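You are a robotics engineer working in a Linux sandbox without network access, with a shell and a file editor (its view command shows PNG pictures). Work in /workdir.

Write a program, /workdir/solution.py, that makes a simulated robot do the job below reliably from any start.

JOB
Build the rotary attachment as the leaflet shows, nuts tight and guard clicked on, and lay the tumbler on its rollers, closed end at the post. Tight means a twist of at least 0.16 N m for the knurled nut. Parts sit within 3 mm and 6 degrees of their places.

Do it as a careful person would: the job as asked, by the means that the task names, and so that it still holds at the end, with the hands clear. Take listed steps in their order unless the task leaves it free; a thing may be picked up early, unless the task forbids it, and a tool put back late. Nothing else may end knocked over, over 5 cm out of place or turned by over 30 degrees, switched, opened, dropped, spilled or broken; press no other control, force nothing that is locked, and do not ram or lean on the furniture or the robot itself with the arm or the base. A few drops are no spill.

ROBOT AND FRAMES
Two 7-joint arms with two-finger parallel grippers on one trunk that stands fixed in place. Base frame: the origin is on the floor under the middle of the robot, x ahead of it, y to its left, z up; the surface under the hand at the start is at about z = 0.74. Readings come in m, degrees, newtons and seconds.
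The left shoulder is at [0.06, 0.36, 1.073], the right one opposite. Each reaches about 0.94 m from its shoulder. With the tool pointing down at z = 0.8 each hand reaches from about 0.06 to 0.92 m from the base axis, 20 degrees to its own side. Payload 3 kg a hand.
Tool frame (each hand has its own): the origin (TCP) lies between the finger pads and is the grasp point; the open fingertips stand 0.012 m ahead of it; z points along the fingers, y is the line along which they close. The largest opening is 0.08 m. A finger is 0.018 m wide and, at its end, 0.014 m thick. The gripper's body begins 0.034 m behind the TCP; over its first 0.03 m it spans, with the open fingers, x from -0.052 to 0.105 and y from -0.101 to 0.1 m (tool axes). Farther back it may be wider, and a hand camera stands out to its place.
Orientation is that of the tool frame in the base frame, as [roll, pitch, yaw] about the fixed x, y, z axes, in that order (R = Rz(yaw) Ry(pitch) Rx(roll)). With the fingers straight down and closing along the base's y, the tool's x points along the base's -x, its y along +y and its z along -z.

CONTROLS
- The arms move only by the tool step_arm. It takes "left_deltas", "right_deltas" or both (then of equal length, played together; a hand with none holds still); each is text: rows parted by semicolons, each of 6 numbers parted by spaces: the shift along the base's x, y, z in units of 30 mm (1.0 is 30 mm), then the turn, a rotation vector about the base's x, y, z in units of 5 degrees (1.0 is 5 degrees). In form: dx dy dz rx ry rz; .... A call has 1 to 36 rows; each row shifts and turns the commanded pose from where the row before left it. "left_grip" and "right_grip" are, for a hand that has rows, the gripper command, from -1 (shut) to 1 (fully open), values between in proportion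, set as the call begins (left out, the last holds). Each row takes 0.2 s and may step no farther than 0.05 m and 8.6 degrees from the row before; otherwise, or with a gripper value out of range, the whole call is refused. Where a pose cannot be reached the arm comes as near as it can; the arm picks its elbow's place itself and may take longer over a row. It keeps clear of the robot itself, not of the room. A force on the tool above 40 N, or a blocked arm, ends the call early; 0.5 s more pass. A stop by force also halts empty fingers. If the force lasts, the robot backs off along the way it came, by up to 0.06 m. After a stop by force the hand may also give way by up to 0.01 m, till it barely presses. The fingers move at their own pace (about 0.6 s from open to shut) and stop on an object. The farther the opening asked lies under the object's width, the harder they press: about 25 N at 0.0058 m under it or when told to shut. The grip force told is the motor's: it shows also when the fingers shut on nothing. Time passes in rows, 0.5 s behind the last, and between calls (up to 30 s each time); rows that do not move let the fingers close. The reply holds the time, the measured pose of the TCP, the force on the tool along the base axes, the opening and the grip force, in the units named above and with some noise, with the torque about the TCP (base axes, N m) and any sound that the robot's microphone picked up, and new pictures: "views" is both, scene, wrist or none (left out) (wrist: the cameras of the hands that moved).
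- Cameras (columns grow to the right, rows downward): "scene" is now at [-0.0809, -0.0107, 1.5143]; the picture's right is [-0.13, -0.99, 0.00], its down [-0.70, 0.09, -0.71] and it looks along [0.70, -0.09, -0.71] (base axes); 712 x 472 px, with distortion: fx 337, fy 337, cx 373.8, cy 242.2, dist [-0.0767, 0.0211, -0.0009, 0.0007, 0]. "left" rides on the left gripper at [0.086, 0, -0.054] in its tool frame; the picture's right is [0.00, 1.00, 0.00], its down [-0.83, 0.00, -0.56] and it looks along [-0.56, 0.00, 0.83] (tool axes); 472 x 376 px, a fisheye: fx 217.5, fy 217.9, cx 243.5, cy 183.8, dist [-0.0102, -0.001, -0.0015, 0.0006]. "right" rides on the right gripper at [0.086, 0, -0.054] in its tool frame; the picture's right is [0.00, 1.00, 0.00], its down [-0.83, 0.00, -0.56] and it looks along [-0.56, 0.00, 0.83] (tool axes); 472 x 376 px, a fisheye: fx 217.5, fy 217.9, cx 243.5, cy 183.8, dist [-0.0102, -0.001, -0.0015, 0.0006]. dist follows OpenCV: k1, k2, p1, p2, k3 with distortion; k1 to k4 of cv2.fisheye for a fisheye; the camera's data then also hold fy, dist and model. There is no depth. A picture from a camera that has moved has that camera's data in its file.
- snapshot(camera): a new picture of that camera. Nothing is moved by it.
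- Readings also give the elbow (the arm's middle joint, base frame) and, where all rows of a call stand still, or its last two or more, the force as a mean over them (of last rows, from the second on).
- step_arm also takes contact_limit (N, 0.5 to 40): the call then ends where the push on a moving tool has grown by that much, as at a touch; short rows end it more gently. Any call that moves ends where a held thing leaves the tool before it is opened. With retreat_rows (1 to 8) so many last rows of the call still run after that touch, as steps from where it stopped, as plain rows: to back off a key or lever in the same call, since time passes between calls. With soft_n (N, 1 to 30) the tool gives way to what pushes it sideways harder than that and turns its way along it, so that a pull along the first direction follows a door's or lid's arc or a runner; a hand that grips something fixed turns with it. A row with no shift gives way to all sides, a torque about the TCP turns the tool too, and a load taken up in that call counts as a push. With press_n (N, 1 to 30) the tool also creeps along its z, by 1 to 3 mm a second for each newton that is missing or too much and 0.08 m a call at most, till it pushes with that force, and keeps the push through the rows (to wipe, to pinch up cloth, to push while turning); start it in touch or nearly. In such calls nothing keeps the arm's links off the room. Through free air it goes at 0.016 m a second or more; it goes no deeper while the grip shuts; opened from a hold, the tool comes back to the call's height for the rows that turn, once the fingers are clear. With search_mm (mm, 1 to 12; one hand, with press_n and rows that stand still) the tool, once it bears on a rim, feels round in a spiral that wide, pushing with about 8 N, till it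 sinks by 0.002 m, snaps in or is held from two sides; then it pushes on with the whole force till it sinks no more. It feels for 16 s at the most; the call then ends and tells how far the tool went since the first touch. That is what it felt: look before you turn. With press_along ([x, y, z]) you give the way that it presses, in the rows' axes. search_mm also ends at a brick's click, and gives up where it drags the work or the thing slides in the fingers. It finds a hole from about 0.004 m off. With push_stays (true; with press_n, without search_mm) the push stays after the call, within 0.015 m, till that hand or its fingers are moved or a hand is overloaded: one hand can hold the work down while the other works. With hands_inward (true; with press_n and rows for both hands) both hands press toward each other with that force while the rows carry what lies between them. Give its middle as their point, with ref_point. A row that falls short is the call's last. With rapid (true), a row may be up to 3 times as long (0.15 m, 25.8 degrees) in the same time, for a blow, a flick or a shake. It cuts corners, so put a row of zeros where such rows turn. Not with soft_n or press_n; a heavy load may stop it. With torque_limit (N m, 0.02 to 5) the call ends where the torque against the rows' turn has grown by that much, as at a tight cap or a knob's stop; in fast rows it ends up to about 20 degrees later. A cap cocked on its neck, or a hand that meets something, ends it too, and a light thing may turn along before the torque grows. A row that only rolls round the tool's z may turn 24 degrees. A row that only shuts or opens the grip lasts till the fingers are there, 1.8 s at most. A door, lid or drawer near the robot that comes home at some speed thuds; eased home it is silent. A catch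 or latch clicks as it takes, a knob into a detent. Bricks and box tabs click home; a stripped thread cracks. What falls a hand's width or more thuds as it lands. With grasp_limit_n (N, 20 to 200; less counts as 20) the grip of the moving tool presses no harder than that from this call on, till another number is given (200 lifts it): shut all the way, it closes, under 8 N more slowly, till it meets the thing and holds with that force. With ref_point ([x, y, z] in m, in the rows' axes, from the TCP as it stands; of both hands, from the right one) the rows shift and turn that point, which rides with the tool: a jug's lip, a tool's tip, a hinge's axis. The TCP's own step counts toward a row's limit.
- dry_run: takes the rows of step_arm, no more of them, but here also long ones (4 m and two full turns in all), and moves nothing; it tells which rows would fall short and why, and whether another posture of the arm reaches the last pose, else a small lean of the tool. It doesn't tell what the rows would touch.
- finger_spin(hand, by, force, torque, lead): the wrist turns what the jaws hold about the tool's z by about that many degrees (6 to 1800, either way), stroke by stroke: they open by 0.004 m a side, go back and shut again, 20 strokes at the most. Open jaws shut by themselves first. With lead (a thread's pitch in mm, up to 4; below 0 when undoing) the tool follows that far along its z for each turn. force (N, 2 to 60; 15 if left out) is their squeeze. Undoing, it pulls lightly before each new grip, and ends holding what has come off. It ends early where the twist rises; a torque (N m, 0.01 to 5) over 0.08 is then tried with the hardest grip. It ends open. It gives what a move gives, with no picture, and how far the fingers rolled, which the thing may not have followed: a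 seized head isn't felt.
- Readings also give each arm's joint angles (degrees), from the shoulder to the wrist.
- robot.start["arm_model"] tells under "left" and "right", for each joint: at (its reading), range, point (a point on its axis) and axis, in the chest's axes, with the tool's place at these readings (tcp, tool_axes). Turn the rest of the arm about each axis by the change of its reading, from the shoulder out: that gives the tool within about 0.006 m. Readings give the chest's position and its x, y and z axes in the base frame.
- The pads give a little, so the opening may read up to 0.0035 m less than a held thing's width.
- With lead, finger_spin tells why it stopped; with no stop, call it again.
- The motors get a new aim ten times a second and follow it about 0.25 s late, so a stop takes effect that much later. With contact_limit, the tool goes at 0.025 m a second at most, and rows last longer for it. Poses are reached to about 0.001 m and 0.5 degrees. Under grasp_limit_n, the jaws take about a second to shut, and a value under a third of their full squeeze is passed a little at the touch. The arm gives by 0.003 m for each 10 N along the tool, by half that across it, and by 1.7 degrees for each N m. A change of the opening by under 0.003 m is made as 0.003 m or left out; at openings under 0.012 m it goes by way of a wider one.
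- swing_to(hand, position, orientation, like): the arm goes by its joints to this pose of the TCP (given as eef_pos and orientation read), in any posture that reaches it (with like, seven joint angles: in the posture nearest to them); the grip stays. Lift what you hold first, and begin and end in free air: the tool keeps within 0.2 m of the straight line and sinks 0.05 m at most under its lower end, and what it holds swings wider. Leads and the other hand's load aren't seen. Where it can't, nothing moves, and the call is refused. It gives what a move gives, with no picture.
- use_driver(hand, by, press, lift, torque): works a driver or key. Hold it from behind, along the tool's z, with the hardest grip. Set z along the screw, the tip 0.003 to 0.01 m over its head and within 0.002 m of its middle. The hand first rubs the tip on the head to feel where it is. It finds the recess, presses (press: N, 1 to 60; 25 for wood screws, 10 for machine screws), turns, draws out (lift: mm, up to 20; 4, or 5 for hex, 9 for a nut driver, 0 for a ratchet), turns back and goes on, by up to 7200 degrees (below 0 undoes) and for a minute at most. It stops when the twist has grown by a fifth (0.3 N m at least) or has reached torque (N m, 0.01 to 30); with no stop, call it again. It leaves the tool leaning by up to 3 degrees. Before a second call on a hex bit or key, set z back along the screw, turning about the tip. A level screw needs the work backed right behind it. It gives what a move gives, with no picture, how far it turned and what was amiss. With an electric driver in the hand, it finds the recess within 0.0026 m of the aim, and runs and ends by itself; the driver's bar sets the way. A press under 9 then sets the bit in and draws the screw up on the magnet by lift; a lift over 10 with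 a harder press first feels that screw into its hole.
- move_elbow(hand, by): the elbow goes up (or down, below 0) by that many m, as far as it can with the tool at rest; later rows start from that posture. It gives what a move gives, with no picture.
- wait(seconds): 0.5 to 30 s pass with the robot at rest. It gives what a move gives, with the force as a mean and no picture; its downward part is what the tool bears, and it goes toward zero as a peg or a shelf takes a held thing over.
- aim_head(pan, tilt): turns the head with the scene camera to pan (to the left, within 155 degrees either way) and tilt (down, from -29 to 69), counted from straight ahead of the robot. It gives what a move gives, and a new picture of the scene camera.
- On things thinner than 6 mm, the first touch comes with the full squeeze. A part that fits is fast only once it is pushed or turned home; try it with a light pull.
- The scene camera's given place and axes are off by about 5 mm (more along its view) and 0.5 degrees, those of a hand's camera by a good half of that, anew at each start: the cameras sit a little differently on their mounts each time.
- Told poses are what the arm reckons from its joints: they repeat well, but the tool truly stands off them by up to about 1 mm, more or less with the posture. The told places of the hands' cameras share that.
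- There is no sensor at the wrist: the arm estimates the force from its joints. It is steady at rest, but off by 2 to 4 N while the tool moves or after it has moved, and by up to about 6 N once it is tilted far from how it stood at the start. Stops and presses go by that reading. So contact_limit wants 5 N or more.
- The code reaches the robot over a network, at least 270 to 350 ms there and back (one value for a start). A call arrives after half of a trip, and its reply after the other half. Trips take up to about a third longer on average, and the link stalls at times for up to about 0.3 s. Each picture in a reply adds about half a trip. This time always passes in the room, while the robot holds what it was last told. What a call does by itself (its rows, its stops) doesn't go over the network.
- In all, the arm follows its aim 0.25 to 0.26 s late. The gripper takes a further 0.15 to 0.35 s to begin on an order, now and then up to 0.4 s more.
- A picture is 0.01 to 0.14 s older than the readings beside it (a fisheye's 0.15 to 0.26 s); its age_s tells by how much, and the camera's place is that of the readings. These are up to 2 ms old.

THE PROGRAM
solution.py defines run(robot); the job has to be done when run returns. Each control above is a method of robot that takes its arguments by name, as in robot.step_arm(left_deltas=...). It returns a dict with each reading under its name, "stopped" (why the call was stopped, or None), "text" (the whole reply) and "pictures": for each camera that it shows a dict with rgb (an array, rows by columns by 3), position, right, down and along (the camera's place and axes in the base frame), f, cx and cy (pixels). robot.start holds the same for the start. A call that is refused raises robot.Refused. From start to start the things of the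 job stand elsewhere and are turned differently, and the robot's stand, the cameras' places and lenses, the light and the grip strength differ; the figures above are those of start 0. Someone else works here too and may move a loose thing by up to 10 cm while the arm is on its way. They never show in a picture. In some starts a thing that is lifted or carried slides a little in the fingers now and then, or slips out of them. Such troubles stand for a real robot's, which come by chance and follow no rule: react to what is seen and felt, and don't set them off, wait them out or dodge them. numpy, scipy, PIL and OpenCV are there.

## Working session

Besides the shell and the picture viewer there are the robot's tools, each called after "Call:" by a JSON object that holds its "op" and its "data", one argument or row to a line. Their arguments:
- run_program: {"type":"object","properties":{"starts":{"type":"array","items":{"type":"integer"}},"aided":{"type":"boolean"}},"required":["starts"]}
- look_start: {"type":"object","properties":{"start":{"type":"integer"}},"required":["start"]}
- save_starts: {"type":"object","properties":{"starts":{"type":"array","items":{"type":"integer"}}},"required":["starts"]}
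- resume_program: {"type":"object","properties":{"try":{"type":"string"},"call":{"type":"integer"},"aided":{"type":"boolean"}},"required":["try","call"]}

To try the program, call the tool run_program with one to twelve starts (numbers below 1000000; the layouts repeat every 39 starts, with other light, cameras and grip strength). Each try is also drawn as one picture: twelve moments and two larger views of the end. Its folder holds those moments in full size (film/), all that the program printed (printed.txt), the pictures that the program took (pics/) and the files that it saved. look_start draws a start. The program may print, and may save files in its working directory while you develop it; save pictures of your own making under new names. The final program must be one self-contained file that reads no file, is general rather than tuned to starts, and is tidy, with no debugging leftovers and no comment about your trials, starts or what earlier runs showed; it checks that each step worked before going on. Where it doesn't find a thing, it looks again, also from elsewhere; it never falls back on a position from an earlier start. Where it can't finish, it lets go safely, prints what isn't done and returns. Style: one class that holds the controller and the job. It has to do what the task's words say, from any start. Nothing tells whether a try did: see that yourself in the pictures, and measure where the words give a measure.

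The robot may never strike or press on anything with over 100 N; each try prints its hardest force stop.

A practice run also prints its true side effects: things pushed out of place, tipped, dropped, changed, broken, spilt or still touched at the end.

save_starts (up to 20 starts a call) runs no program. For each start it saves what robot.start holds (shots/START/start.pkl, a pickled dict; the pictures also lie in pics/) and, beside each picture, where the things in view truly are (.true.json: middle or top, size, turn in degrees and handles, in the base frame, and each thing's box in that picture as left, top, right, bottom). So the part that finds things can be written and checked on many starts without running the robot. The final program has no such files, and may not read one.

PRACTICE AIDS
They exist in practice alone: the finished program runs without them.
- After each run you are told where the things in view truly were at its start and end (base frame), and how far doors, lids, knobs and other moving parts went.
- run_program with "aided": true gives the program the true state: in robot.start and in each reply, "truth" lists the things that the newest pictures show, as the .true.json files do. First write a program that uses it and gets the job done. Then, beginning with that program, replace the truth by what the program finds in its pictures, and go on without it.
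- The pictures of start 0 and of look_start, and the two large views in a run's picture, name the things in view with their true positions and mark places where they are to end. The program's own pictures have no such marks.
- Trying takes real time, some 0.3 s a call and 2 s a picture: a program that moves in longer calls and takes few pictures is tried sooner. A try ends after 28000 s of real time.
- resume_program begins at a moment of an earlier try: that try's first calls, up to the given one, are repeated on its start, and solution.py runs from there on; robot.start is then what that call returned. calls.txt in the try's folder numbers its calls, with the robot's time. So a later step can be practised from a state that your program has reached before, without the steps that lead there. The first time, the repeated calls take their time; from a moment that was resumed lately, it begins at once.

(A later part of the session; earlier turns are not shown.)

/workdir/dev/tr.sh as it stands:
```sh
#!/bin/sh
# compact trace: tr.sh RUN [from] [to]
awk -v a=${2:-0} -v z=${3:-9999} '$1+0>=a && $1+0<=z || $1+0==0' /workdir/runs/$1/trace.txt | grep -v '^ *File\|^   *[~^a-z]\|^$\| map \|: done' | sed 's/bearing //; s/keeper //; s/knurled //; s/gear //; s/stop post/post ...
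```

Call:
{"op": "run_program", "data": {
  "starts": [172,173,174,175,176,177,178,179,180,181,182,183],
  "aided": true
}}

```text
start 172: the program ran to its end; ended at 1175 s after 411 calls; force stops 0; side effects: none; picture: runs/026_start172/film.png
truly, at the start (base frame, m): rotary base middle [0.804, 0.075, 0.776], turned -85.0 degrees; bearing block middle [0.866, 0.273, 0.757], turned 120.0 degrees; bearing block middle [0.724, 0.339, 0.757], turned -99.0 degrees; bearing block middle [0.648, 0.297, 0.757], turned 70.0 degrees; bearing block middle [0.93, 0.268, 0.757], turned 56.0 degrees; stepper motor middle [0.923, 0.39, 0.763], turned 33.0 degrees; drive roller middle [0.732, -0.201, 0.763], turned -90.0 degrees; drive roller middle [0.732, -0.259, 0.763], turned -90.0 degrees; keeper bar middle [0.645, 0.2, 0.758], turned -90.0 degrees; keeper bar middle [0.645, 0.15, 0.758], turned -90.0 degrees; stop post middle [0.645, -0.01, 0.793], turned 0.0 degrees; steel tumbler middle [0.84, -0.124, 0.796], turned 91.0 degrees; knurled nut middle [0.645, 0.113, 0.752], turned 95.0 degrees; knurled nut middle [0.63, 0.029, 0.752], turned 133.0 degrees; gear guard middle [0.641, -0.128, 0.767], turned -66.0 degrees; gripper finger middle [0.645, 0.46, 0.764], turned 8.0 degrees
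truly, at the end (base frame, m): rotary base middle [0.799, 0.074, 0.776], turned -86.0 degrees; bearing block middle [0.819, 0.129, 0.771], turned 95.0 degrees; bearing block middle [0.832, -0.043, 0.771], turned 94.0 degrees; bearing block middle [0.772, 0.126, 0.771], turned 94.0 degrees; bearing block middle [0.784, -0.046, 0.771], turned 95.0 degrees; stepper motor middle [0.791, 0.178, 0.777], turned -86.0 degrees; drive roller middle [0.825, 0.05, 0.784], turned -176.0 degrees; drive roller middle [0.777, 0.047, 0.784], turned -176.0 degrees; keeper bar middle [0.795, 0.128, 0.794], turned -86.0 degrees; keeper bar middle [0.808, -0.044, 0.794], turned -85.0 degrees; stop post middle [0.806, -0.016, 0.802], turned -72.0 degrees; steel tumbler middle [0.801, 0.048, 0.816], turned -176.0 degrees; knurled nut middle [0.808, -0.044, 0.806], turned 15.0 degrees; knurled nut middle [0.795, 0.127, 0.806], turned -171.0 degrees; gear guard middle [0.793, 0.153, 0.781], turned -86.0 degrees; lens brush middle [0.555, -0.5, 0.791], turned -90.0 degrees
411 The attachment is built and the tumbler lies on its rollers.
end 411 calls 1175.0 s; cpu 176

start 173: the program ran to its end; ended at 913 s after 341 calls; force stops 0; side effects: none; picture: runs/026_start173/film.png
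truly, at the start (base frame, m): rotary base middle [0.749, -0.045, 0.776], turned -97.0 degrees; bearing block middle [0.612, 0.173, 0.757], turned -139.0 degrees; bearing block middle [0.581, 0.29, 0.757], turned 29.0 degrees; bearing block middle [0.642, 0.271, 0.757], turned 32.0 degrees; bearing block middle [0.798, 0.171, 0.757], turned 130.0 degrees; stepper motor middle [0.714, 0.216, 0.763], turned 88.0 degrees; drive roller middle [0.682, -0.301, 0.763], turned -90.0 degrees; drive roller middle [0.682, -0.359, 0.763], turned -90.0 degrees; keeper bar middle [0.597, 0.095, 0.758], turned -97.0 degrees; keeper bar middle [0.594, 0.047, 0.758], turned -97.0 degrees; stop post middle [0.595, -0.11, 0.793], turned 0.0 degrees; steel tumbler middle [0.74, -0.235, 0.796], turned 0.0 degrees; knurled nut middle [0.604, -0.075, 0.752], turned -2.0 degrees; knurled nut middle [0.649, -0.065, 0.75], turned 80.0 degrees; gear guard middle [0.615, -0.235, 0.767], turned -73.0 degrees; gripper finger middle [0.595, 0.36, 0.764], turned 8.0 degrees
truly, at the end (base frame, m): rotary base middle [0.748, -0.045, 0.776], turned -97.0 degrees; bearing block middle [0.731, 0.012, 0.771], turned -97.0 degrees; bearing block middle [0.757, -0.165, 0.771], turned 83.0 degrees; bearing block middle [0.711, -0.159, 0.771], turned -97.0 degrees; stepper motor middle [0.761, 0.059, 0.777], turned -97.0 degrees; drive roller middle [0.769, -0.072, 0.784], turned 173.0 degrees; drive roller middle [0.721, -0.064, 0.784], turned 173.0 degrees; keeper bar middle [0.733, -0.162, 0.794], turned 83.0 degrees; keeper bar middle [0.754, 0.009, 0.794], turned -97.0 degrees; stop post middle [0.737, -0.134, 0.802], turned 23.0 degrees; steel tumbler middle [0.745, -0.072, 0.816], turned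 -7.0 degrees; knurled nut middle [0.754, 0.009, 0.806], turned 12.0 degrees; knurled nut middle [0.734, -0.162, 0.806], turned -138.0 degrees; gear guard middle [0.758, 0.034, 0.781], turned -97.0 degrees; dropper bottle middle [0.505, -0.52, 0.784], turned -90.0 degrees; lens brush middle [0.505, -0.6, 0.791], turned -90.0 degrees
341 The attachment is built and the tumbler lies on its rollers.
end 341 calls 912.7 s; cpu 71

start 174: the program ran to its end; ended at 1104 s after 395 calls; force stops 0; side effects: none; picture: runs/026_start174/film.png
truly, at the start (base frame, m): rotary base middle [0.729, -0.038, 0.776], turned -88.0 degrees; bearing block middle [0.574, 0.207, 0.757], turned -14.0 degrees; bearing block middle [0.646, 0.26, 0.757], turned -94.0 degrees; bearing block middle [0.769, 0.183, 0.757], turned 124.0 degrees; bearing block middle [0.594, 0.316, 0.757], turned -144.0 degrees; stepper motor middle [0.72, 0.255, 0.763], turned -79.0 degrees; drive roller middle [0.682, -0.301, 0.763], turned -90.0 degrees; drive roller middle [0.682, -0.359, 0.763], turned -90.0 degrees; keeper bar middle [0.595, 0.1, 0.758], turned -90.0 degrees; keeper bar middle [0.595, 0.05, 0.758], turned -90.0 degrees; stop post middle [0.595, -0.11, 0.793], turned 0.0 degrees; steel tumbler middle [0.701, -0.226, 0.796], turned -2.0 degrees; knurled nut middle [0.551, -0.011, 0.752], turned 4.0 degrees; knurled nut middle [0.542, -0.055, 0.748], turned -24.0 degrees; gear guard middle [0.581, -0.192, 0.767], turned -94.0 degrees; gripper finger middle [0.595, 0.36, 0.764], turned 8.0 degrees
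truly, at the end (base frame, m): rotary base middle [0.729, -0.038, 0.776], turned -88.0 degrees; bearing block middle [0.703, 0.015, 0.771], turned -87.0 degrees; bearing block middle [0.757, -0.155, 0.771], turned 92.0 degrees; bearing block middle [0.751, 0.017, 0.771], turned 92.0 degrees; bearing block middle [0.709, -0.157, 0.771], turned 92.0 degrees; stepper motor middle [0.725, 0.066, 0.777], turned -88.0 degrees; drive roller middle [0.754, -0.061, 0.784], turned -178.0 degrees; drive roller middle [0.706, -0.064, 0.784], turned -178.0 degrees; keeper bar middle [0.734, -0.156, 0.794], turned -88.0 degrees; keeper bar middle [0.727, 0.016, 0.794], turned -88.0 degrees; stop post middle [0.733, -0.129, 0.802], turned -13.0 degrees; steel tumbler middle [0.73, -0.065, 0.816], turned 2.0 degrees; knurled nut middle [0.727, 0.016, 0.806], turned -130.0 degrees; knurled nut middle [0.734, -0.156, 0.806], turned -159.0 degrees; gear guard middle [0.726, 0.042, 0.781], turned -87.0 degrees; dropper bottle middle [0.505, -0.52, 0.784], turned -90.0 degrees
25 the bearing block slipped out of the fingers
123 the motor slipped out of the fingers
395 The attachment is built and the tumbler lies on its rollers.
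end 395 calls 1103.4 s; cpu 122

start 175: the program ran to its end; ended at 945 s after 351 calls; force stops 0; side effects: none; picture: runs/026_start175/film.png
truly, at the start (base frame, m): rotary base middle [0.746, 0.135, 0.776], turned -97.0 degrees; bearing block middle [0.877, 0.392, 0.757], turned -30.0 degrees; bearing block middle [0.548, 0.425, 0.757], turned 40.0 degrees; bearing block middle [0.655, 0.349, 0.757], turned -138.0 degrees; bearing block middle [0.873, 0.447, 0.757], turned -134.0 degrees; stepper motor middle [0.655, 0.432, 0.763], turned 52.0 degrees; drive roller middle [0.682, -0.151, 0.763], turned -90.0 degrees; drive roller middle [0.682, -0.209, 0.763], turned -90.0 degrees; keeper bar middle [0.596, 0.256, 0.758], turned -92.0 degrees; keeper bar middle [0.595, 0.2, 0.758], turned -90.0 degrees; stop post middle [0.595, 0.04, 0.793], turned 0.0 degrees; steel tumbler middle [0.762, -0.071, 0.796], turned 11.0 degrees; knurled nut middle [0.582, 0.126, 0.752], turned 44.0 degrees; knurled nut middle [0.528, 0.05, 0.747], turned -14.0 degrees; gear guard middle [0.592, -0.058, 0.767], turned -78.0 degrees; gripper finger middle [0.595, 0.51, 0.764], turned 8.0 degrees
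truly, at the end (base frame, m): rotary base middle [0.746, 0.134, 0.776], turned -97.0 degrees; bearing block middle [0.756, 0.014, 0.771], turned -97.0 degrees; bearing block middle [0.73, 0.191, 0.771], turned 83.0 degrees; bearing block middle [0.708, 0.02, 0.771], turned -97.0 degrees; stepper motor middle [0.76, 0.237, 0.777], turned -97.0 degrees; drive roller middle [0.767, 0.108, 0.784], turned 173.0 degrees; drive roller middle [0.72, 0.113, 0.784], turned 173.0 degrees; keeper bar middle [0.731, 0.017, 0.794], turned -97.0 degrees; keeper bar middle [0.754, 0.188, 0.794], turned -97.0 degrees; stop post middle [0.735, 0.045, 0.802], turned -22.0 degrees; steel tumbler middle [0.743, 0.108, 0.817], turned 173.0 degrees; knurled nut middle [0.753, 0.188, 0.806], turned 94.0 degrees; knurled nut middle [0.731, 0.017, 0.806], turned -36.0 degrees; gear guard middle [0.756, 0.213, 0.781], turned 83.0 degrees; lens brush middle [0.505, -0.45, 0.791], turned -90.0 degrees; dropper bottle middle [0.505, -0.37, 0.784], turned -90.0 degrees
351 The attachment is built and the tumbler lies on its rollers.
end 351 calls 944.5 s; cpu 65

start 176: the program ran to its end; ended at 833 s after 306 calls; force stops 0; side effects: none; picture: runs/026_start176/film.png
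truly, at the start (base frame, m): rotary base middle [0.74, 0.171, 0.776], turned -89.0 degrees; bearing block middle [0.628, 0.393, 0.757], turned 158.0 degrees; bearing block middle [0.566, 0.447, 0.757], turned 138.0 degrees; bearing block middle [0.773, 0.358, 0.757], turned 118.0 degrees; bearing block middle [0.724, 0.41, 0.757], turned 71.0 degrees; stepper motor middle [0.884, 0.493, 0.763], turned -140.0 degrees; drive roller middle [0.682, -0.101, 0.763], turned -90.0 degrees; drive roller middle [0.682, -0.159, 0.763], turned -90.0 degrees; keeper bar middle [0.597, 0.292, 0.758], turned -84.0 degrees; keeper bar middle [0.595, 0.25, 0.758], turned -90.0 degrees; stop post middle [0.595, 0.09, 0.793], turned 0.0 degrees; steel tumbler middle [0.766, -0.018, 0.796], turned -4.0 degrees; knurled nut middle [0.542, 0.197, 0.75], turned -97.0 degrees; knurled nut middle [0.634, 0.157, 0.752], turned 169.0 degrees; gear guard middle [0.617, -0.005, 0.767], turned 40.0 degrees; gripper finger middle [0.595, 0.56, 0.764], turned 8.0 degrees
truly, at the end (base frame, m): rotary base middle [0.74, 0.171, 0.776], turned -88.0 degrees; bearing block middle [0.767, 0.054, 0.771], turned -88.0 degrees; bearing block middle [0.72, 0.052, 0.771], turned 92.0 degrees; bearing block middle [0.762, 0.226, 0.771], turned 92.0 degrees; bearing block middle [0.714, 0.224, 0.771], turned 92.0 degrees; stepper motor middle [0.737, 0.275, 0.777], turned -88.0 degrees; drive roller middle [0.764, 0.147, 0.784], turned -178.0 degrees; drive roller middle [0.717, 0.146, 0.784], turned -178.0 degrees; keeper bar middle [0.743, 0.053, 0.794], turned -88.0 degrees; keeper bar middle [0.738, 0.225, 0.794], turned -88.0 degrees; stop post middle [0.743, 0.08, 0.802], turned 2.0 degrees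; steel tumbler middle [0.74, 0.144, 0.817], turned -3.0 degrees; knurled nut middle [0.743, 0.053, 0.806], turned -115.0 degrees; knurled nut middle [0.738, 0.225, 0.806], turned -94.0 degrees; gear guard middle [0.737, 0.25, 0.781], turned 92.0 degrees; lens brush middle [0.505, -0.4, 0.791], turned -90.0 degrees
63 the hand has no room to bring the motor home as it is held
306 The attachment is built and the tumbler lies on its rollers.
end 306 calls 833.2 s; cpu 125

start 177: the program ran to its end; ended at 1169 s after 431 calls; force stops 0; side effects: none; picture: runs/026_start177/film.png
truly, at the start (base frame, m): rotary base middle [0.748, 0.128, 0.776], turned -82.0 degrees; bearing block middle [0.548, 0.276, 0.757], turned -154.0 degrees; bearing block middle [0.569, 0.396, 0.757], turned -8.0 degrees; bearing block middle [0.629, 0.295, 0.757], turned 20.0 degrees; bearing block middle [0.664, 0.355, 0.757], turned 97.0 degrees; stepper motor middle [0.872, 0.346, 0.763], turned 123.0 degrees; drive roller middle [0.682, -0.201, 0.763], turned -90.0 degrees; drive roller middle [0.682, -0.259, 0.763], turned -90.0 degrees; keeper bar middle [0.595, 0.2, 0.758], turned -90.0 degrees; keeper bar middle [0.595, 0.15, 0.758], turned -90.0 degrees; stop post middle [0.595, -0.01, 0.793], turned 0.0 degrees; steel tumbler middle [0.776, -0.089, 0.796], turned 22.0 degrees; knurled nut middle [0.541, 0.068, 0.748], turned -121.0 degrees; knurled nut middle [0.604, 0.058, 0.752], turned -30.0 degrees; gear guard middle [0.539, -0.132, 0.767], turned -3.0 degrees; gripper finger middle [0.595, 0.46, 0.764], turned 8.0 degrees
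truly, at the end (base frame, m): rotary base middle [0.745, 0.128, 0.776], turned -83.0 degrees; bearing block middle [0.784, 0.014, 0.771], turned -82.0 degrees; bearing block middle [0.737, 0.008, 0.771], turned 98.0 degrees; bearing block middle [0.714, 0.178, 0.771], turned 97.0 degrees; stepper motor middle [0.732, 0.231, 0.777], turned -83.0 degrees; drive roller middle [0.772, 0.107, 0.784], turned -172.0 degrees; drive roller middle [0.724, 0.099, 0.784], turned -172.0 degrees; keeper bar middle [0.738, 0.182, 0.794], turned -82.0 degrees; keeper bar middle [0.76, 0.011, 0.794], turned -82.0 degrees; stop post middle [0.757, 0.039, 0.802], turned 37.0 degrees; steel tumbler middle [0.748, 0.102, 0.816], turned -172.0 degrees; knurled nut middle [0.76, 0.011, 0.806], turned 126.0 degrees; knurled nut middle [0.738, 0.182, 0.806], turned -6.0 degrees; gear guard middle [0.734, 0.207, 0.781], turned 98.0 degrees; lens brush middle [0.505, -0.5, 0.791], turned -90.0 degrees; dropper bottle middle [0.505, -0.42, 0.784], turned -90.0 degrees
14 the bearing block slipped out of the fingers
43 the bearing block slipped out of the fingers
431 The attachment is built and the tumbler lies on its rollers.
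end 431 calls 1168.6 s; cpu 117

start 178: the program ran to its end; ended at 935 s after 343 calls; force stops 0; side effects: none; picture: runs/026_start178/film.png
truly, at the start (base frame, m): rotary base middle [0.747, -0.021, 0.776], turned -90.0 degrees; bearing block middle [0.598, 0.261, 0.757], turned 6.0 degrees; bearing block middle [0.855, 0.249, 0.757], turned -139.0 degrees; bearing block middle [0.539, 0.133, 0.757], turned 79.0 degrees; bearing block middle [0.576, 0.191, 0.757], turned 151.0 degrees; stepper motor middle [0.672, 0.196, 0.763], turned -166.0 degrees; drive roller middle [0.682, -0.301, 0.763], turned -90.0 degrees; drive roller middle [0.682, -0.359, 0.763], turned -90.0 degrees; keeper bar middle [0.595, 0.1, 0.758], turned -90.0 degrees; keeper bar middle [0.593, 0.061, 0.758], turned -91.0 degrees; stop post middle [0.595, -0.11, 0.793], turned 0.0 degrees; steel tumbler middle [0.75, -0.226, 0.796], turned -167.0 degrees; knurled nut middle [0.592, -0.046, 0.752], turned -91.0 degrees; knurled nut middle [0.533, -0.118, 0.751], turned -90.0 degrees; gear guard middle [0.603, -0.203, 0.767], turned -122.0 degrees; gripper finger middle [0.595, 0.36, 0.764], turned 8.0 degrees
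truly, at the end (base frame, m): rotary base middle [0.746, -0.021, 0.776], turned -89.0 degrees; bearing block middle [0.724, -0.139, 0.771], turned -89.0 degrees; bearing block middle [0.77, 0.033, 0.771], turned -90.0 degrees; bearing block middle [0.722, 0.032, 0.771], turned 91.0 degrees; bearing block middle [0.772, -0.139, 0.771], turned 91.0 degrees; stepper motor middle [0.746, 0.083, 0.777], turned -90.0 degrees; drive roller middle [0.771, -0.046, 0.784], turned -179.0 degrees; drive roller middle [0.723, -0.047, 0.784], turned -179.0 degrees; keeper bar middle [0.748, -0.139, 0.794], turned -89.0 degrees; keeper bar middle [0.746, 0.033, 0.794], turned -90.0 degrees; stop post middle [0.747, -0.112, 0.802], turned -7.0 degrees; steel tumbler middle [0.747, -0.049, 0.816], turned -179.0 degrees; knurled nut middle [0.746, 0.033, 0.806], turned -150.0 degrees; knurled nut middle [0.748, -0.139, 0.806], turned -131.0 degrees; gear guard middle [0.746, 0.058, 0.781], turned 91.0 degrees; dropper bottle middle [0.505, -0.52, 0.784], turned -90.0 degrees
299 the stop post slipped out of the fingers
343 The attachment is built and the tumbler lies on its rollers.
end 343 calls 935.0 s; cpu 67

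start 179: the program ran to its end; ended at 1248 s after 426 calls; force stops 0; side effects: none; picture: runs/026_start179/film.png
truly, at the start (base frame, m): rotary base middle [0.758, 0.007, 0.776], turned -86.0 degrees; bearing block middle [0.738, 0.323, 0.757], turned 39.0 degrees; bearing block middle [0.604, 0.206, 0.757], turned -149.0 degrees; bearing block middle [0.577, 0.357, 0.757], turned 18.0 degrees; bearing block middle [0.746, 0.18, 0.757], turned -69.0 degrees; stepper motor middle [0.689, 0.247, 0.763], turned -83.0 degrees; drive roller middle [0.682, -0.251, 0.763], turned -90.0 degrees; drive roller middle [0.682, -0.309, 0.763], turned -90.0 degrees; keeper bar middle [0.595, 0.15, 0.758], turned -90.0 degrees; keeper bar middle [0.593, 0.116, 0.758], turned -91.0 degrees; stop post middle [0.595, -0.06, 0.793], turned 0.0 degrees; steel tumbler middle [0.698, -0.189, 0.796], turned 3.0 degrees; knurled nut middle [0.538, 0.044, 0.747], turned -96.0 degrees; knurled nut middle [0.6, -0.128, 0.747], turned 82.0 degrees; gear guard middle [0.539, -0.214, 0.767], turned -12.0 degrees; gripper finger middle [0.595, 0.41, 0.764], turned 8.0 degrees
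truly, at the end (base frame, m): rotary base middle [0.756, 0.007, 0.776], turned -86.0 degrees; bearing block middle [0.728, 0.06, 0.771], turned -86.0 degrees; bearing block middle [0.739, -0.112, 0.771], turned 94.0 degrees; bearing block middle [0.787, -0.109, 0.771], turned -86.0 degrees; bearing block middle [0.776, 0.063, 0.771], turned -86.0 degrees; stepper motor middle [0.749, 0.111, 0.777], turned -86.0 degrees; drive roller middle [0.781, -0.015, 0.784], turned -176.0 degrees; drive roller middle [0.733, -0.019, 0.784], turned -176.0 degrees; keeper bar middle [0.753, 0.062, 0.794], turned -86.0 degrees; keeper bar middle [0.763, -0.11, 0.794], turned -86.0 degrees; stop post middle [0.762, -0.083, 0.802], turned 3.0 degrees; steel tumbler middle [0.757, -0.02, 0.817], turned 4.0 degrees; knurled nut middle [0.752, 0.061, 0.806], turned -66.0 degrees; knurled nut middle [0.763, -0.11, 0.806], turned -41.0 degrees; gear guard middle [0.75, 0.087, 0.781], turned -86.0 degrees; dropper bottle middle [0.505, -0.47, 0.784], turned -90.0 degrees
23 the bearing block slipped out of the fingers
156 the hand has no room to bring the keeper bar home as it is held
364 the left hand did not get to its place
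379 the base is not where it was; looking for it
384 the base was not found
399 the tumbler slipped out of the fingers
426 The attachment is built and the tumbler lies on its rollers.
end 426 calls 1248.1 s; cpu 157

start 180: the program ran to its end; ended at 1127 s after 423 calls; force stops 0; side effects: none; picture: runs/026_start180/film.png
truly, at the start (base frame, m): rotary base middle [0.732, 0.074, 0.776], turned -90.0 degrees; bearing block middle [0.662, 0.321, 0.757], turned 33.0 degrees; bearing block middle [0.594, 0.307, 0.757], turned 179.0 degrees; bearing block middle [0.72, 0.302, 0.757], turned 1.0 degrees; bearing block middle [0.657, 0.412, 0.757], turned -101.0 degrees; stepper motor middle [0.812, 0.323, 0.763], turned -72.0 degrees; drive roller middle [0.682, -0.201, 0.763], turned -90.0 degrees; drive roller middle [0.682, -0.259, 0.763], turned -90.0 degrees; keeper bar middle [0.593, 0.208, 0.758], turned -91.0 degrees; keeper bar middle [0.595, 0.15, 0.758], turned -90.0 degrees; stop post middle [0.595, -0.01, 0.793], turned 0.0 degrees; steel tumbler middle [0.78, -0.128, 0.796], turned -104.0 degrees; knurled nut middle [0.57, 0.071, 0.752], turned 143.0 degrees; knurled nut middle [0.628, 0.051, 0.752], turned -164.0 degrees; gear guard middle [0.62, -0.128, 0.767], turned -96.0 degrees; gripper finger middle [0.595, 0.46, 0.764], turned 8.0 degrees
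truly, at the end (base frame, m): rotary base middle [0.731, 0.074, 0.776], turned -90.0 degrees; bearing block middle [0.707, 0.129, 0.771], turned -90.0 degrees; bearing block middle [0.706, -0.044, 0.771], turned 89.0 degrees; bearing block middle [0.754, -0.044, 0.771], turned -90.0 degrees; stepper motor middle [0.731, 0.179, 0.777], turned -90.0 degrees; drive roller middle [0.755, 0.049, 0.784], turned 180.0 degrees; drive roller middle [0.707, 0.05, 0.784], turned 179.0 degrees; keeper bar middle [0.73, -0.044, 0.794], turned -90.0 degrees; keeper bar middle [0.731, 0.128, 0.794], turned -90.0 degrees; stop post middle [0.73, -0.016, 0.802], turned -23.0 degrees; steel tumbler middle [0.731, 0.049, 0.817], turned 0.0 degrees; knurled nut middle [0.73, -0.044, 0.806], turned 114.0 degrees; knurled nut middle [0.731, 0.128, 0.806], turned 138.0 degrees; gear guard middle [0.731, 0.154, 0.781], turned -90.0 degrees; lens brush middle [0.505, -0.5, 0.791], turned -90.0 degrees; dropper bottle middle [0.505, -0.42, 0.784], turned -90.0 degrees
14 the bearing block slipped out of the fingers
423 The attachment is built and the tumbler lies on its rollers.
end 423 calls 1126.6 s; cpu 149

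start 181: the program ran to its end; ended at 1574 s after 476 calls; force stops 0; side effects: none; picture: runs/026_start181/film.png
truly, at the start (base frame, m): rotary base middle [0.794, 0.111, 0.776], turned -86.0 degrees; bearing block middle [0.754, 0.308, 0.757], turned 64.0 degrees; bearing block middle [0.676, 0.393, 0.757], turned 157.0 degrees; bearing block middle [0.583, 0.063, 0.757], turned 170.0 degrees; bearing block middle [0.876, 0.303, 0.757], turned -132.0 degrees; stepper motor middle [0.766, 0.393, 0.763], turned -111.0 degrees; drive roller middle [0.732, -0.151, 0.763], turned -90.0 degrees; drive roller middle [0.732, -0.209, 0.763], turned -90.0 degrees; keeper bar middle [0.645, 0.25, 0.758], turned -90.0 degrees; keeper bar middle [0.645, 0.2, 0.758], turned -90.0 degrees; stop post middle [0.645, 0.04, 0.793], turned 0.0 degrees; steel tumbler middle [0.79, -0.085, 0.796], turned 0.0 degrees; knurled nut middle [0.661, 0.157, 0.752], turned 43.0 degrees; knurled nut middle [0.689, 0.051, 0.752], turned -118.0 degrees; gear guard middle [0.623, -0.063, 0.767], turned 19.0 degrees; inspection torch middle [0.715, -0.37, 0.787], turned -90.0 degrees
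truly, at the end (base frame, m): rotary base middle [0.79, 0.109, 0.776], turned -88.0 degrees; bearing block middle [0.765, 0.162, 0.771], turned 92.0 degrees; bearing block middle [0.819, -0.008, 0.771], turned 92.0 degrees; bearing block middle [0.772, -0.01, 0.771], turned -88.0 degrees; bearing block middle [0.813, 0.164, 0.771], turned -88.0 degrees; stepper motor middle [0.786, 0.212, 0.777], turned -88.0 degrees; drive roller middle [0.816, 0.088, 0.784], turned -178.0 degrees; drive roller middle [0.768, 0.083, 0.784], turned -178.0 degrees; keeper bar middle [0.795, -0.009, 0.794], turned -88.0 degrees; keeper bar middle [0.789, 0.163, 0.794], turned -88.0 degrees; stop post middle [0.813, -0.182, 0.754], turned 77.0 degrees; steel tumbler middle [0.915, 0.297, 0.796], turned 30.0 degrees; knurled nut middle [0.788, 0.163, 0.806], turned -19.0 degrees; knurled nut middle [0.795, -0.009, 0.806], turned -155.0 degrees; gear guard middle [0.787, 0.188, 0.781], turned 92.0 degrees; lens brush middle [0.555, -0.45, 0.791], turned -90.0 degrees
40 the bearing block slipped out of the fingers
104 the base is not where it was; looking for it
332 the stop post slipped out of the fingers
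356 no hand had room for the stop post
370 no hand had room for the stop post
382 no hand had room for the stop post
394 no hand had room for the stop post
408 no hand had room for the stop post
420 no hand had room for the stop post
432 no hand had room for the stop post
449 no hand had room for the stop post
461 no hand had room for the stop post
473 no hand had room for the stop post
476 Not done: stop post not in place, tumbler not in place
end 476 calls 1574.0 s; cpu 322

start 182: the program ran to its end; ended at 1070 s after 374 calls; force stops 0; side effects: none; picture: runs/026_start182/film.png
truly, at the start (base frame, m): rotary base middle [0.759, 0.079, 0.776], turned -93.0 degrees; bearing block middle [0.611, 0.305, 0.757], turned 144.0 degrees; bearing block middle [0.556, 0.268, 0.757], turned 148.0 degrees; bearing block middle [0.821, 0.282, 0.757], turned 93.0 degrees; bearing block middle [0.725, 0.294, 0.757], turned -33.0 degrees; stepper motor middle [0.84, 0.365, 0.763], turned 60.0 degrees; drive roller middle [0.682, -0.201, 0.763], turned -90.0 degrees; drive roller middle [0.682, -0.259, 0.763], turned -90.0 degrees; keeper bar middle [0.595, 0.2, 0.758], turned -90.0 degrees; keeper bar middle [0.595, 0.15, 0.758], turned -90.0 degrees; stop post middle [0.595, -0.01, 0.793], turned 0.0 degrees; steel tumbler middle [0.662, -0.113, 0.796], turned -8.0 degrees; knurled nut middle [0.542, 0.113, 0.748], turned -162.0 degrees; knurled nut middle [0.648, 0.016, 0.75], turned 41.0 degrees; gear guard middle [0.574, -0.1, 0.767], turned 29.0 degrees; gripper finger middle [0.595, 0.46, 0.764], turned 8.0 degrees
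truly, at the end (base frame, m): rotary base middle [0.759, 0.079, 0.776], turned -93.0 degrees; bearing block middle [0.728, -0.038, 0.771], turned -93.0 degrees; bearing block middle [0.776, -0.041, 0.771], turned 87.0 degrees; bearing block middle [0.738, 0.134, 0.771], turned 87.0 degrees; stepper motor middle [0.765, 0.183, 0.777], turned -94.0 degrees; drive roller middle [0.782, 0.055, 0.784], turned 177.0 degrees; drive roller middle [0.733, 0.055, 0.784], turned 177.0 degrees; keeper bar middle [0.753, -0.039, 0.794], turned -93.0 degrees; keeper bar middle [0.762, 0.132, 0.794], turned -93.0 degrees; stop post middle [0.754, -0.013, 0.802], turned 10.0 degrees; steel tumbler middle [0.757, 0.05, 0.816], turned 177.0 degrees; knurled nut middle [0.762, 0.132, 0.806], turned -6.0 degrees; knurled nut middle [0.753, -0.039, 0.806], turned -69.0 degrees; gear guard middle [0.764, 0.158, 0.781], turned 87.0 degrees; lens brush middle [0.505, -0.5, 0.791], turned -90.0 degrees; dropper bottle middle [0.505, -0.42, 0.784], turned -90.0 degrees
37 the bearing block slipped out of the fingers
340 the fingers did not close on the tumbler as they should
348 the fingers did not close on the tumbler as they should
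361 the base is not where it was; looking for it
374 The attachment is built and the tumbler lies on its rollers.
end 374 calls 1069.8 s; cpu 101

start 183: the program ran to its end; ended at 1659 s after 477 calls; force stops 0; side effects: gp air1 tipped; gp air1 was pushed out of place; picture: runs/026_start183/film.png
truly, at the start (base frame, m): rotary base middle [0.803, -0.019, 0.776], turned -95.0 degrees; bearing block middle [0.664, 0.218, 0.757], turned -139.0 degrees; bearing block middle [0.576, 0.092, 0.757], turned -178.0 degrees; bearing block middle [0.678, -0.162, 0.757], turned 94.0 degrees; bearing block middle [0.784, 0.269, 0.757], turned 47.0 degrees; stepper motor middle [0.909, 0.281, 0.763], turned 114.0 degrees; drive roller middle [0.732, -0.301, 0.763], turned -90.0 degrees; drive roller middle [0.732, -0.359, 0.763], turned -90.0 degrees; keeper bar middle [0.645, 0.091, 0.758], turned -88.0 degrees; keeper bar middle [0.644, 0.037, 0.758], turned -87.0 degrees; stop post middle [0.645, -0.11, 0.793], turned 0.0 degrees; steel tumbler middle [0.793, -0.22, 0.796], turned -165.0 degrees; knurled nut middle [0.581, -0.004, 0.747], turned -92.0 degrees; knurled nut middle [0.679, -0.013, 0.752], turned -29.0 degrees; gear guard middle [0.686, -0.233, 0.767], turned -67.0 degrees; gripper finger middle [0.645, 0.36, 0.764], turned 8.0 degrees
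truly, at the end (base frame, m): rotary base middle [0.8, -0.018, 0.776], turned -95.0 degrees; bearing block middle [0.781, 0.038, 0.771], turned -95.0 degrees; bearing block middle [0.812, -0.138, 0.771], turned -95.0 degrees; bearing block middle [0.765, -0.134, 0.771], turned 85.0 degrees; stepper motor middle [0.809, 0.085, 0.777], turned -95.0 degrees; drive roller middle [0.821, -0.046, 0.784], turned 175.0 degrees; drive roller middle [0.774, -0.04, 0.784], turned 175.0 degrees; keeper bar middle [0.789, -0.136, 0.794], turned -95.0 degrees; keeper bar middle [0.805, 0.036, 0.794], turned -95.0 degrees; stop post middle [0.791, -0.108, 0.802], turned 25.0 degrees; steel tumbler middle [1.005, 0.208, 0.768], turned 153.0 degrees; knurled nut middle [0.789, -0.135, 0.806], turned -155.0 degrees; knurled nut middle [0.805, 0.036, 0.806], turned -98.0 degrees; gear guard middle [0.807, 0.061, 0.781], turned -95.0 degrees; dropper bottle middle [0.555, -0.52, 0.784], turned -90.0 degrees; lens brush middle [0.555, -0.6, 0.791], turned -90.0 degrees
58 the bearing block slipped out of the fingers
372 the guard did not click
403 the tumbler slipped out of the fingers
426 the tumbler is not where it was; looking for it
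428 no hand had room for the tumbler
430 the tumbler is not where it was; looking for it
435 the tumbler is not where it was; looking for it
437 no hand had room for the tumbler
439 the tumbler is not where it was; looking for it
441 no hand had room for the tumbler
443 the tumbler is not where it was; looking for it
448 no hand had room for the tumbler
450 the tumbler is not where it was; looking for it
452 the tumbler is not where it was; looking for it
454 no hand had room for the tumbler
456 the tumbler is not where it was; looking for it
458 no hand had room for the tumbler
460 the tumbler is not where it was; looking for it
462 no hand had room for the tumbler
464 the tumbler is not where it was; looking for it
466 no hand had room for the tumbler
468 the tumbler is not where it was; looking for it
470 no hand had room for the tumbler
472 the tumbler is not where it was; looking for it
474 no hand had room for the tumbler
477 Not done: tumbler not in place
end 477 calls 1658.9 s; cpu 650
```

```bash
cd /workdir; sh dev/tr.sh 026_start181 320 400; echo; sh dev/tr.sh 026_start183 355 432
```

```text
 320 887.6 base(True moved [0.5 -0.2] 0.06) base q0.68 [790 108 778] err [0.2 -1.3 1.9] yaw -87.7/-88.0 t 0.1/0
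 320 887.6 sits(True off 1.9) guard q0.91 [787 188 783] err [-0.5 0.2 0.8] yaw 92.4/92.0 t 0.3/0
 326 901.7 base(True moved [0. 0.5] 0.10) base q0.73 [790 108 778] err [0.2 -0.7 1.8] yaw -87.8/-88.0 t 0.0/0
 326 901.7 sits(True off 0.2) guard q0.74 [787 188 781] err [0.2 0.1 -0.2] yaw 92.1/92.0 t 0.4/0
 326 901.7 take post right final cost 1.2 leans [15, 15] tight 0
 328 910.6 see1(True moved 0.5 0) post q0.74 [747 -172 791] err [0.8 0.5 -1.7] yaw 45.0/0.0 t 0.0/0
 332 916.1 STOP stopped in row 5 (right hand): the held thing left the tool; the commanded pose is now the measured one
 332 917.8 * the post slipped out of the fingers
 343 956.0 base(True moved [0.1 -0.5] 0.19) base q0.65 [790 108 778] err [0.3 -1.2 2.2] yaw -87.6/-88.0 t 0.0/0
 343 956.0 see8(True moved 5.2 3) tumbler q0.68 [913 296 797] err [-1.9 -1.2 1.2] yaw 0.1/30.0 t 2.5/0
 346 972.4 see2(True moved 0.7 1) post q0.75 [798 -182 757] err [-0.7 -1. 2.1] yaw -10.2/41.0 t 102.8/101
 348 1001.1 see2(True moved 0.5 1) post q0.74 [799 -182 757] err [-0.5 -0.5 2. ] yaw -10.5/41.0 t 102.7/101
 348 1001.1 tow post ('right', array([10., 0., 0.]), 0)
 356 1023.7 see2(True moved 7.9 4) post q0.79 [815 -186 754] err [-1. -0.2 1.2] yaw -10.8/63.0 t 99.1/98
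 356 1023.7 * no hand had room for the post
 360 1036.3 see2(True moved 0.5 0) post q0.78 [815 -186 754] err [-1.3 0.1 0.9] yaw -10.8/63.0 t 98.7/98
 362 1063.8 see2(True moved 0.5 0) post q0.78 [815 -186 754] err [-1.1 -0.2 1.2] yaw -10.8/63.0 t 99.1/98
 362 1063.8 tow post ('right', array([-25., -0., 0.]), 0)
 370 1085.1 see2(True moved 14.5 2) post q0.74 [803 -183 756] err [-0.7 -0.1 1. ] yaw -10.6/57.0 t 101.4/100
 370 1085.1 * no hand had room for the post
 374 1121.2 see2(True moved 0.4 0) post q0.75 [803 -183 756] err [-0.8 -0.3 1.3] yaw -10.6/57.0 t 101.8/100
 374 1121.2 tow post ('right', array([10., 0., 0.]), 0)
 382 1142.7 see2(True moved 2.7 3) post q0.78 [815 -183 754] err [-1.2 -0.8 1. ] yaw -10.3/65.0 t 98.9/98
 382 1142.7 * no hand had room for the post
 386 1179.6 see2(True moved 0.1 0) post q0.78 [815 -183 754] err [-1.2 -0.9 1. ] yaw -10.3/65.0 t 98.9/98
 386 1179.6 tow post ('right', array([-25., -0., 0.]), 0)
 394 1201.3 see2(True moved 8.5 5) post q0.71 [795 -184 757] err [-1.1 0.3 1.4] yaw -10.3/40.0 t 103.2/102
 394 1201.3 * no hand had room for the post
 398 1214.0 see2(True moved 0.5 0) post q0.74 [795 -184 758] err [-1.1 -0.2 1.6] yaw -10.3/40.0 t 103.4/102
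 400 1245.0 see2(True moved 0.5 0) post q0.74 [795 -184 758] err [-0.6 0.1 1.6] yaw -10.4/40.0 t 103.4/102
 400 1245.0 tow post ('right', array([10., 0., 0.]), 0)

 358 996.6 held(slid [3. -0.1 3.1] 3.5) guard q0.81 [805 63 845] err [-1.3 -0.2 -0.8] yaw 85.0/-95.0 t 3.6/4
 358 996.6 base(True moved [-1.2 -2.2] 0.14) base q0.69 [799 -19 777] err [-1.5 -1.4 1.1] yaw -95.1/-95.0 t 0.1/0
 359 998.8 held(slid [0.6 -0.1 -0.6] 0.3) guard q0.83 [805 60 827] err [-1.9 0. -0.9] yaw 84.9/-95.0 t 0.6/1
 359 998.8 base(True moved [-0.2 0. ] 0.08) base q0.71 [798 -19 777] err [-1.6 -1.4 1.1] yaw -95.2/-95.0 t 0.0/0
 363 1005.8 base(True moved [0.2 0.1] 0.09) base q0.64 [799 -19 777] err [-1.4 -1.3 1.1] yaw -95.1/-95.0 t 0.1/0
 363 1005.8 sits(True off 1.3) guard q0.90 [805 61 781] err [-1.7 -0.1 -0.7] yaw 84.9/-95.0 t 0.5/0
 372 1027.6 base(True moved [0.4 0.1] 0.17) base q0.67 [799 -19 778] err [-1.1 -1.2 1.9] yaw -95.3/-95.0 t 0.1/0
 372 1027.6 sits(True off 2.1) guard q0.90 [806 61 783] err [-1.3 -0.3 1.1] yaw 84.8/-95.0 t 0.5/0
 372 1027.6 * the guard did not click
 380 1043.5 base(True moved [0.2 -0. ] 0.05) base q0.67 [799 -19 778] err [-0.9 -1.2 1.7] yaw -95.2/-95.0 t 0.1/0
 380 1043.5 sits(True off 1.5) guard q0.91 [805 61 782] err [-1.6 -0.2 1. ] yaw 84.9/-95.0 t 0.4/0
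 380 1043.5 take post right final cost 0.6 leans [0, 0] tight 0
 382 1053.2 see1(True moved 0.7 0) post q0.76 [644 -111 792] err [-1.1 -1.1 -0.7] yaw 60.0/0.0 t 0.0/0
 386 1062.4 held(slid [0.3 0. -0.5] 0.5) post q0.68 [792 -110 869] err [-0.5 -0.9 -0.5] yaw 84.4/25.0 t 0.3/0
 386 1062.4 base(True moved [0.7 0.6] 0.15) base q0.77 [800 -19 778] err [-0.2 -0.6 1.6] yaw -95.4/-95.0 t 0.0/0
 387 1064.2 held(slid [-0.2 0. 0. ] 0.2) post q0.58 [791 -109 844] err [-1. -1. 0.2] yaw 84.4/25.0 t 0.4/0
 387 1064.2 base(True moved [-0.7 -0.5] 0.08) base q0.75 [799 -19 777] err [-0.9 -1.1 0.8] yaw -95.4/-95.0 t 0.1/0
 393 1082.4 base(True moved [-0.3 1. ] 0.19) base q0.64 [799 -18 777] err [-1.2 -0.1 0.8] yaw -95.3/-95.0 t 0.0/0
 393 1082.4 sits(True off 0.5) post q0.65 [790 -108 800] err [-0.9 -0.3 -1.6] yaw 84.7/25.0 t 0.6/0
 393 1082.4 take tumbler left final cost 7.9 leans [53, 39] tight 0
 399 1098.0 see1(True moved 2.3 0) tumbler q0.69 [804 211 796] err [-2.1 -0.2 0. ] yaw 0.1/-149.0 t 0.0/0
 403 1105.1 STOP stopped in row 5 (left hand): the held thing left the tool; the commanded pose is now the measured one
 403 1106.7 * the tumbler slipped out of the fingers
 414 1143.7 base(True moved [0.3 -0.9] 0.07) base q0.65 [799 -19 779] err [-0.9 -1. 2.5] yaw -95.2/-95.0 t 0.0/0
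 418 1170.4 see3(False moved 0.0 0) tumbler q0.43 [1004 207 768] err [-1.1 -1.1 0.2] yaw -27.0/153.0 t 90.0/90
 426 1223.5 see2(True moved 8.8 1) tumbler q0.64 [1004 206 768] err [-0.9 -1.5 0.2] yaw 152.9/153.0 t 90.0/90
 426 1223.5 * the tumbler is not where it was; looking for it
 428 1256.7 see2(True moved 0.0 0) tumbler q0.65 [1005 206 768] err [-0. -1.6 0.2] yaw -26.3/153.0 t 90.0/90
 428 1256.7 * no hand had room for the tumbler
 430 1264.2 * the tumbler is not where it was; looking for it
```

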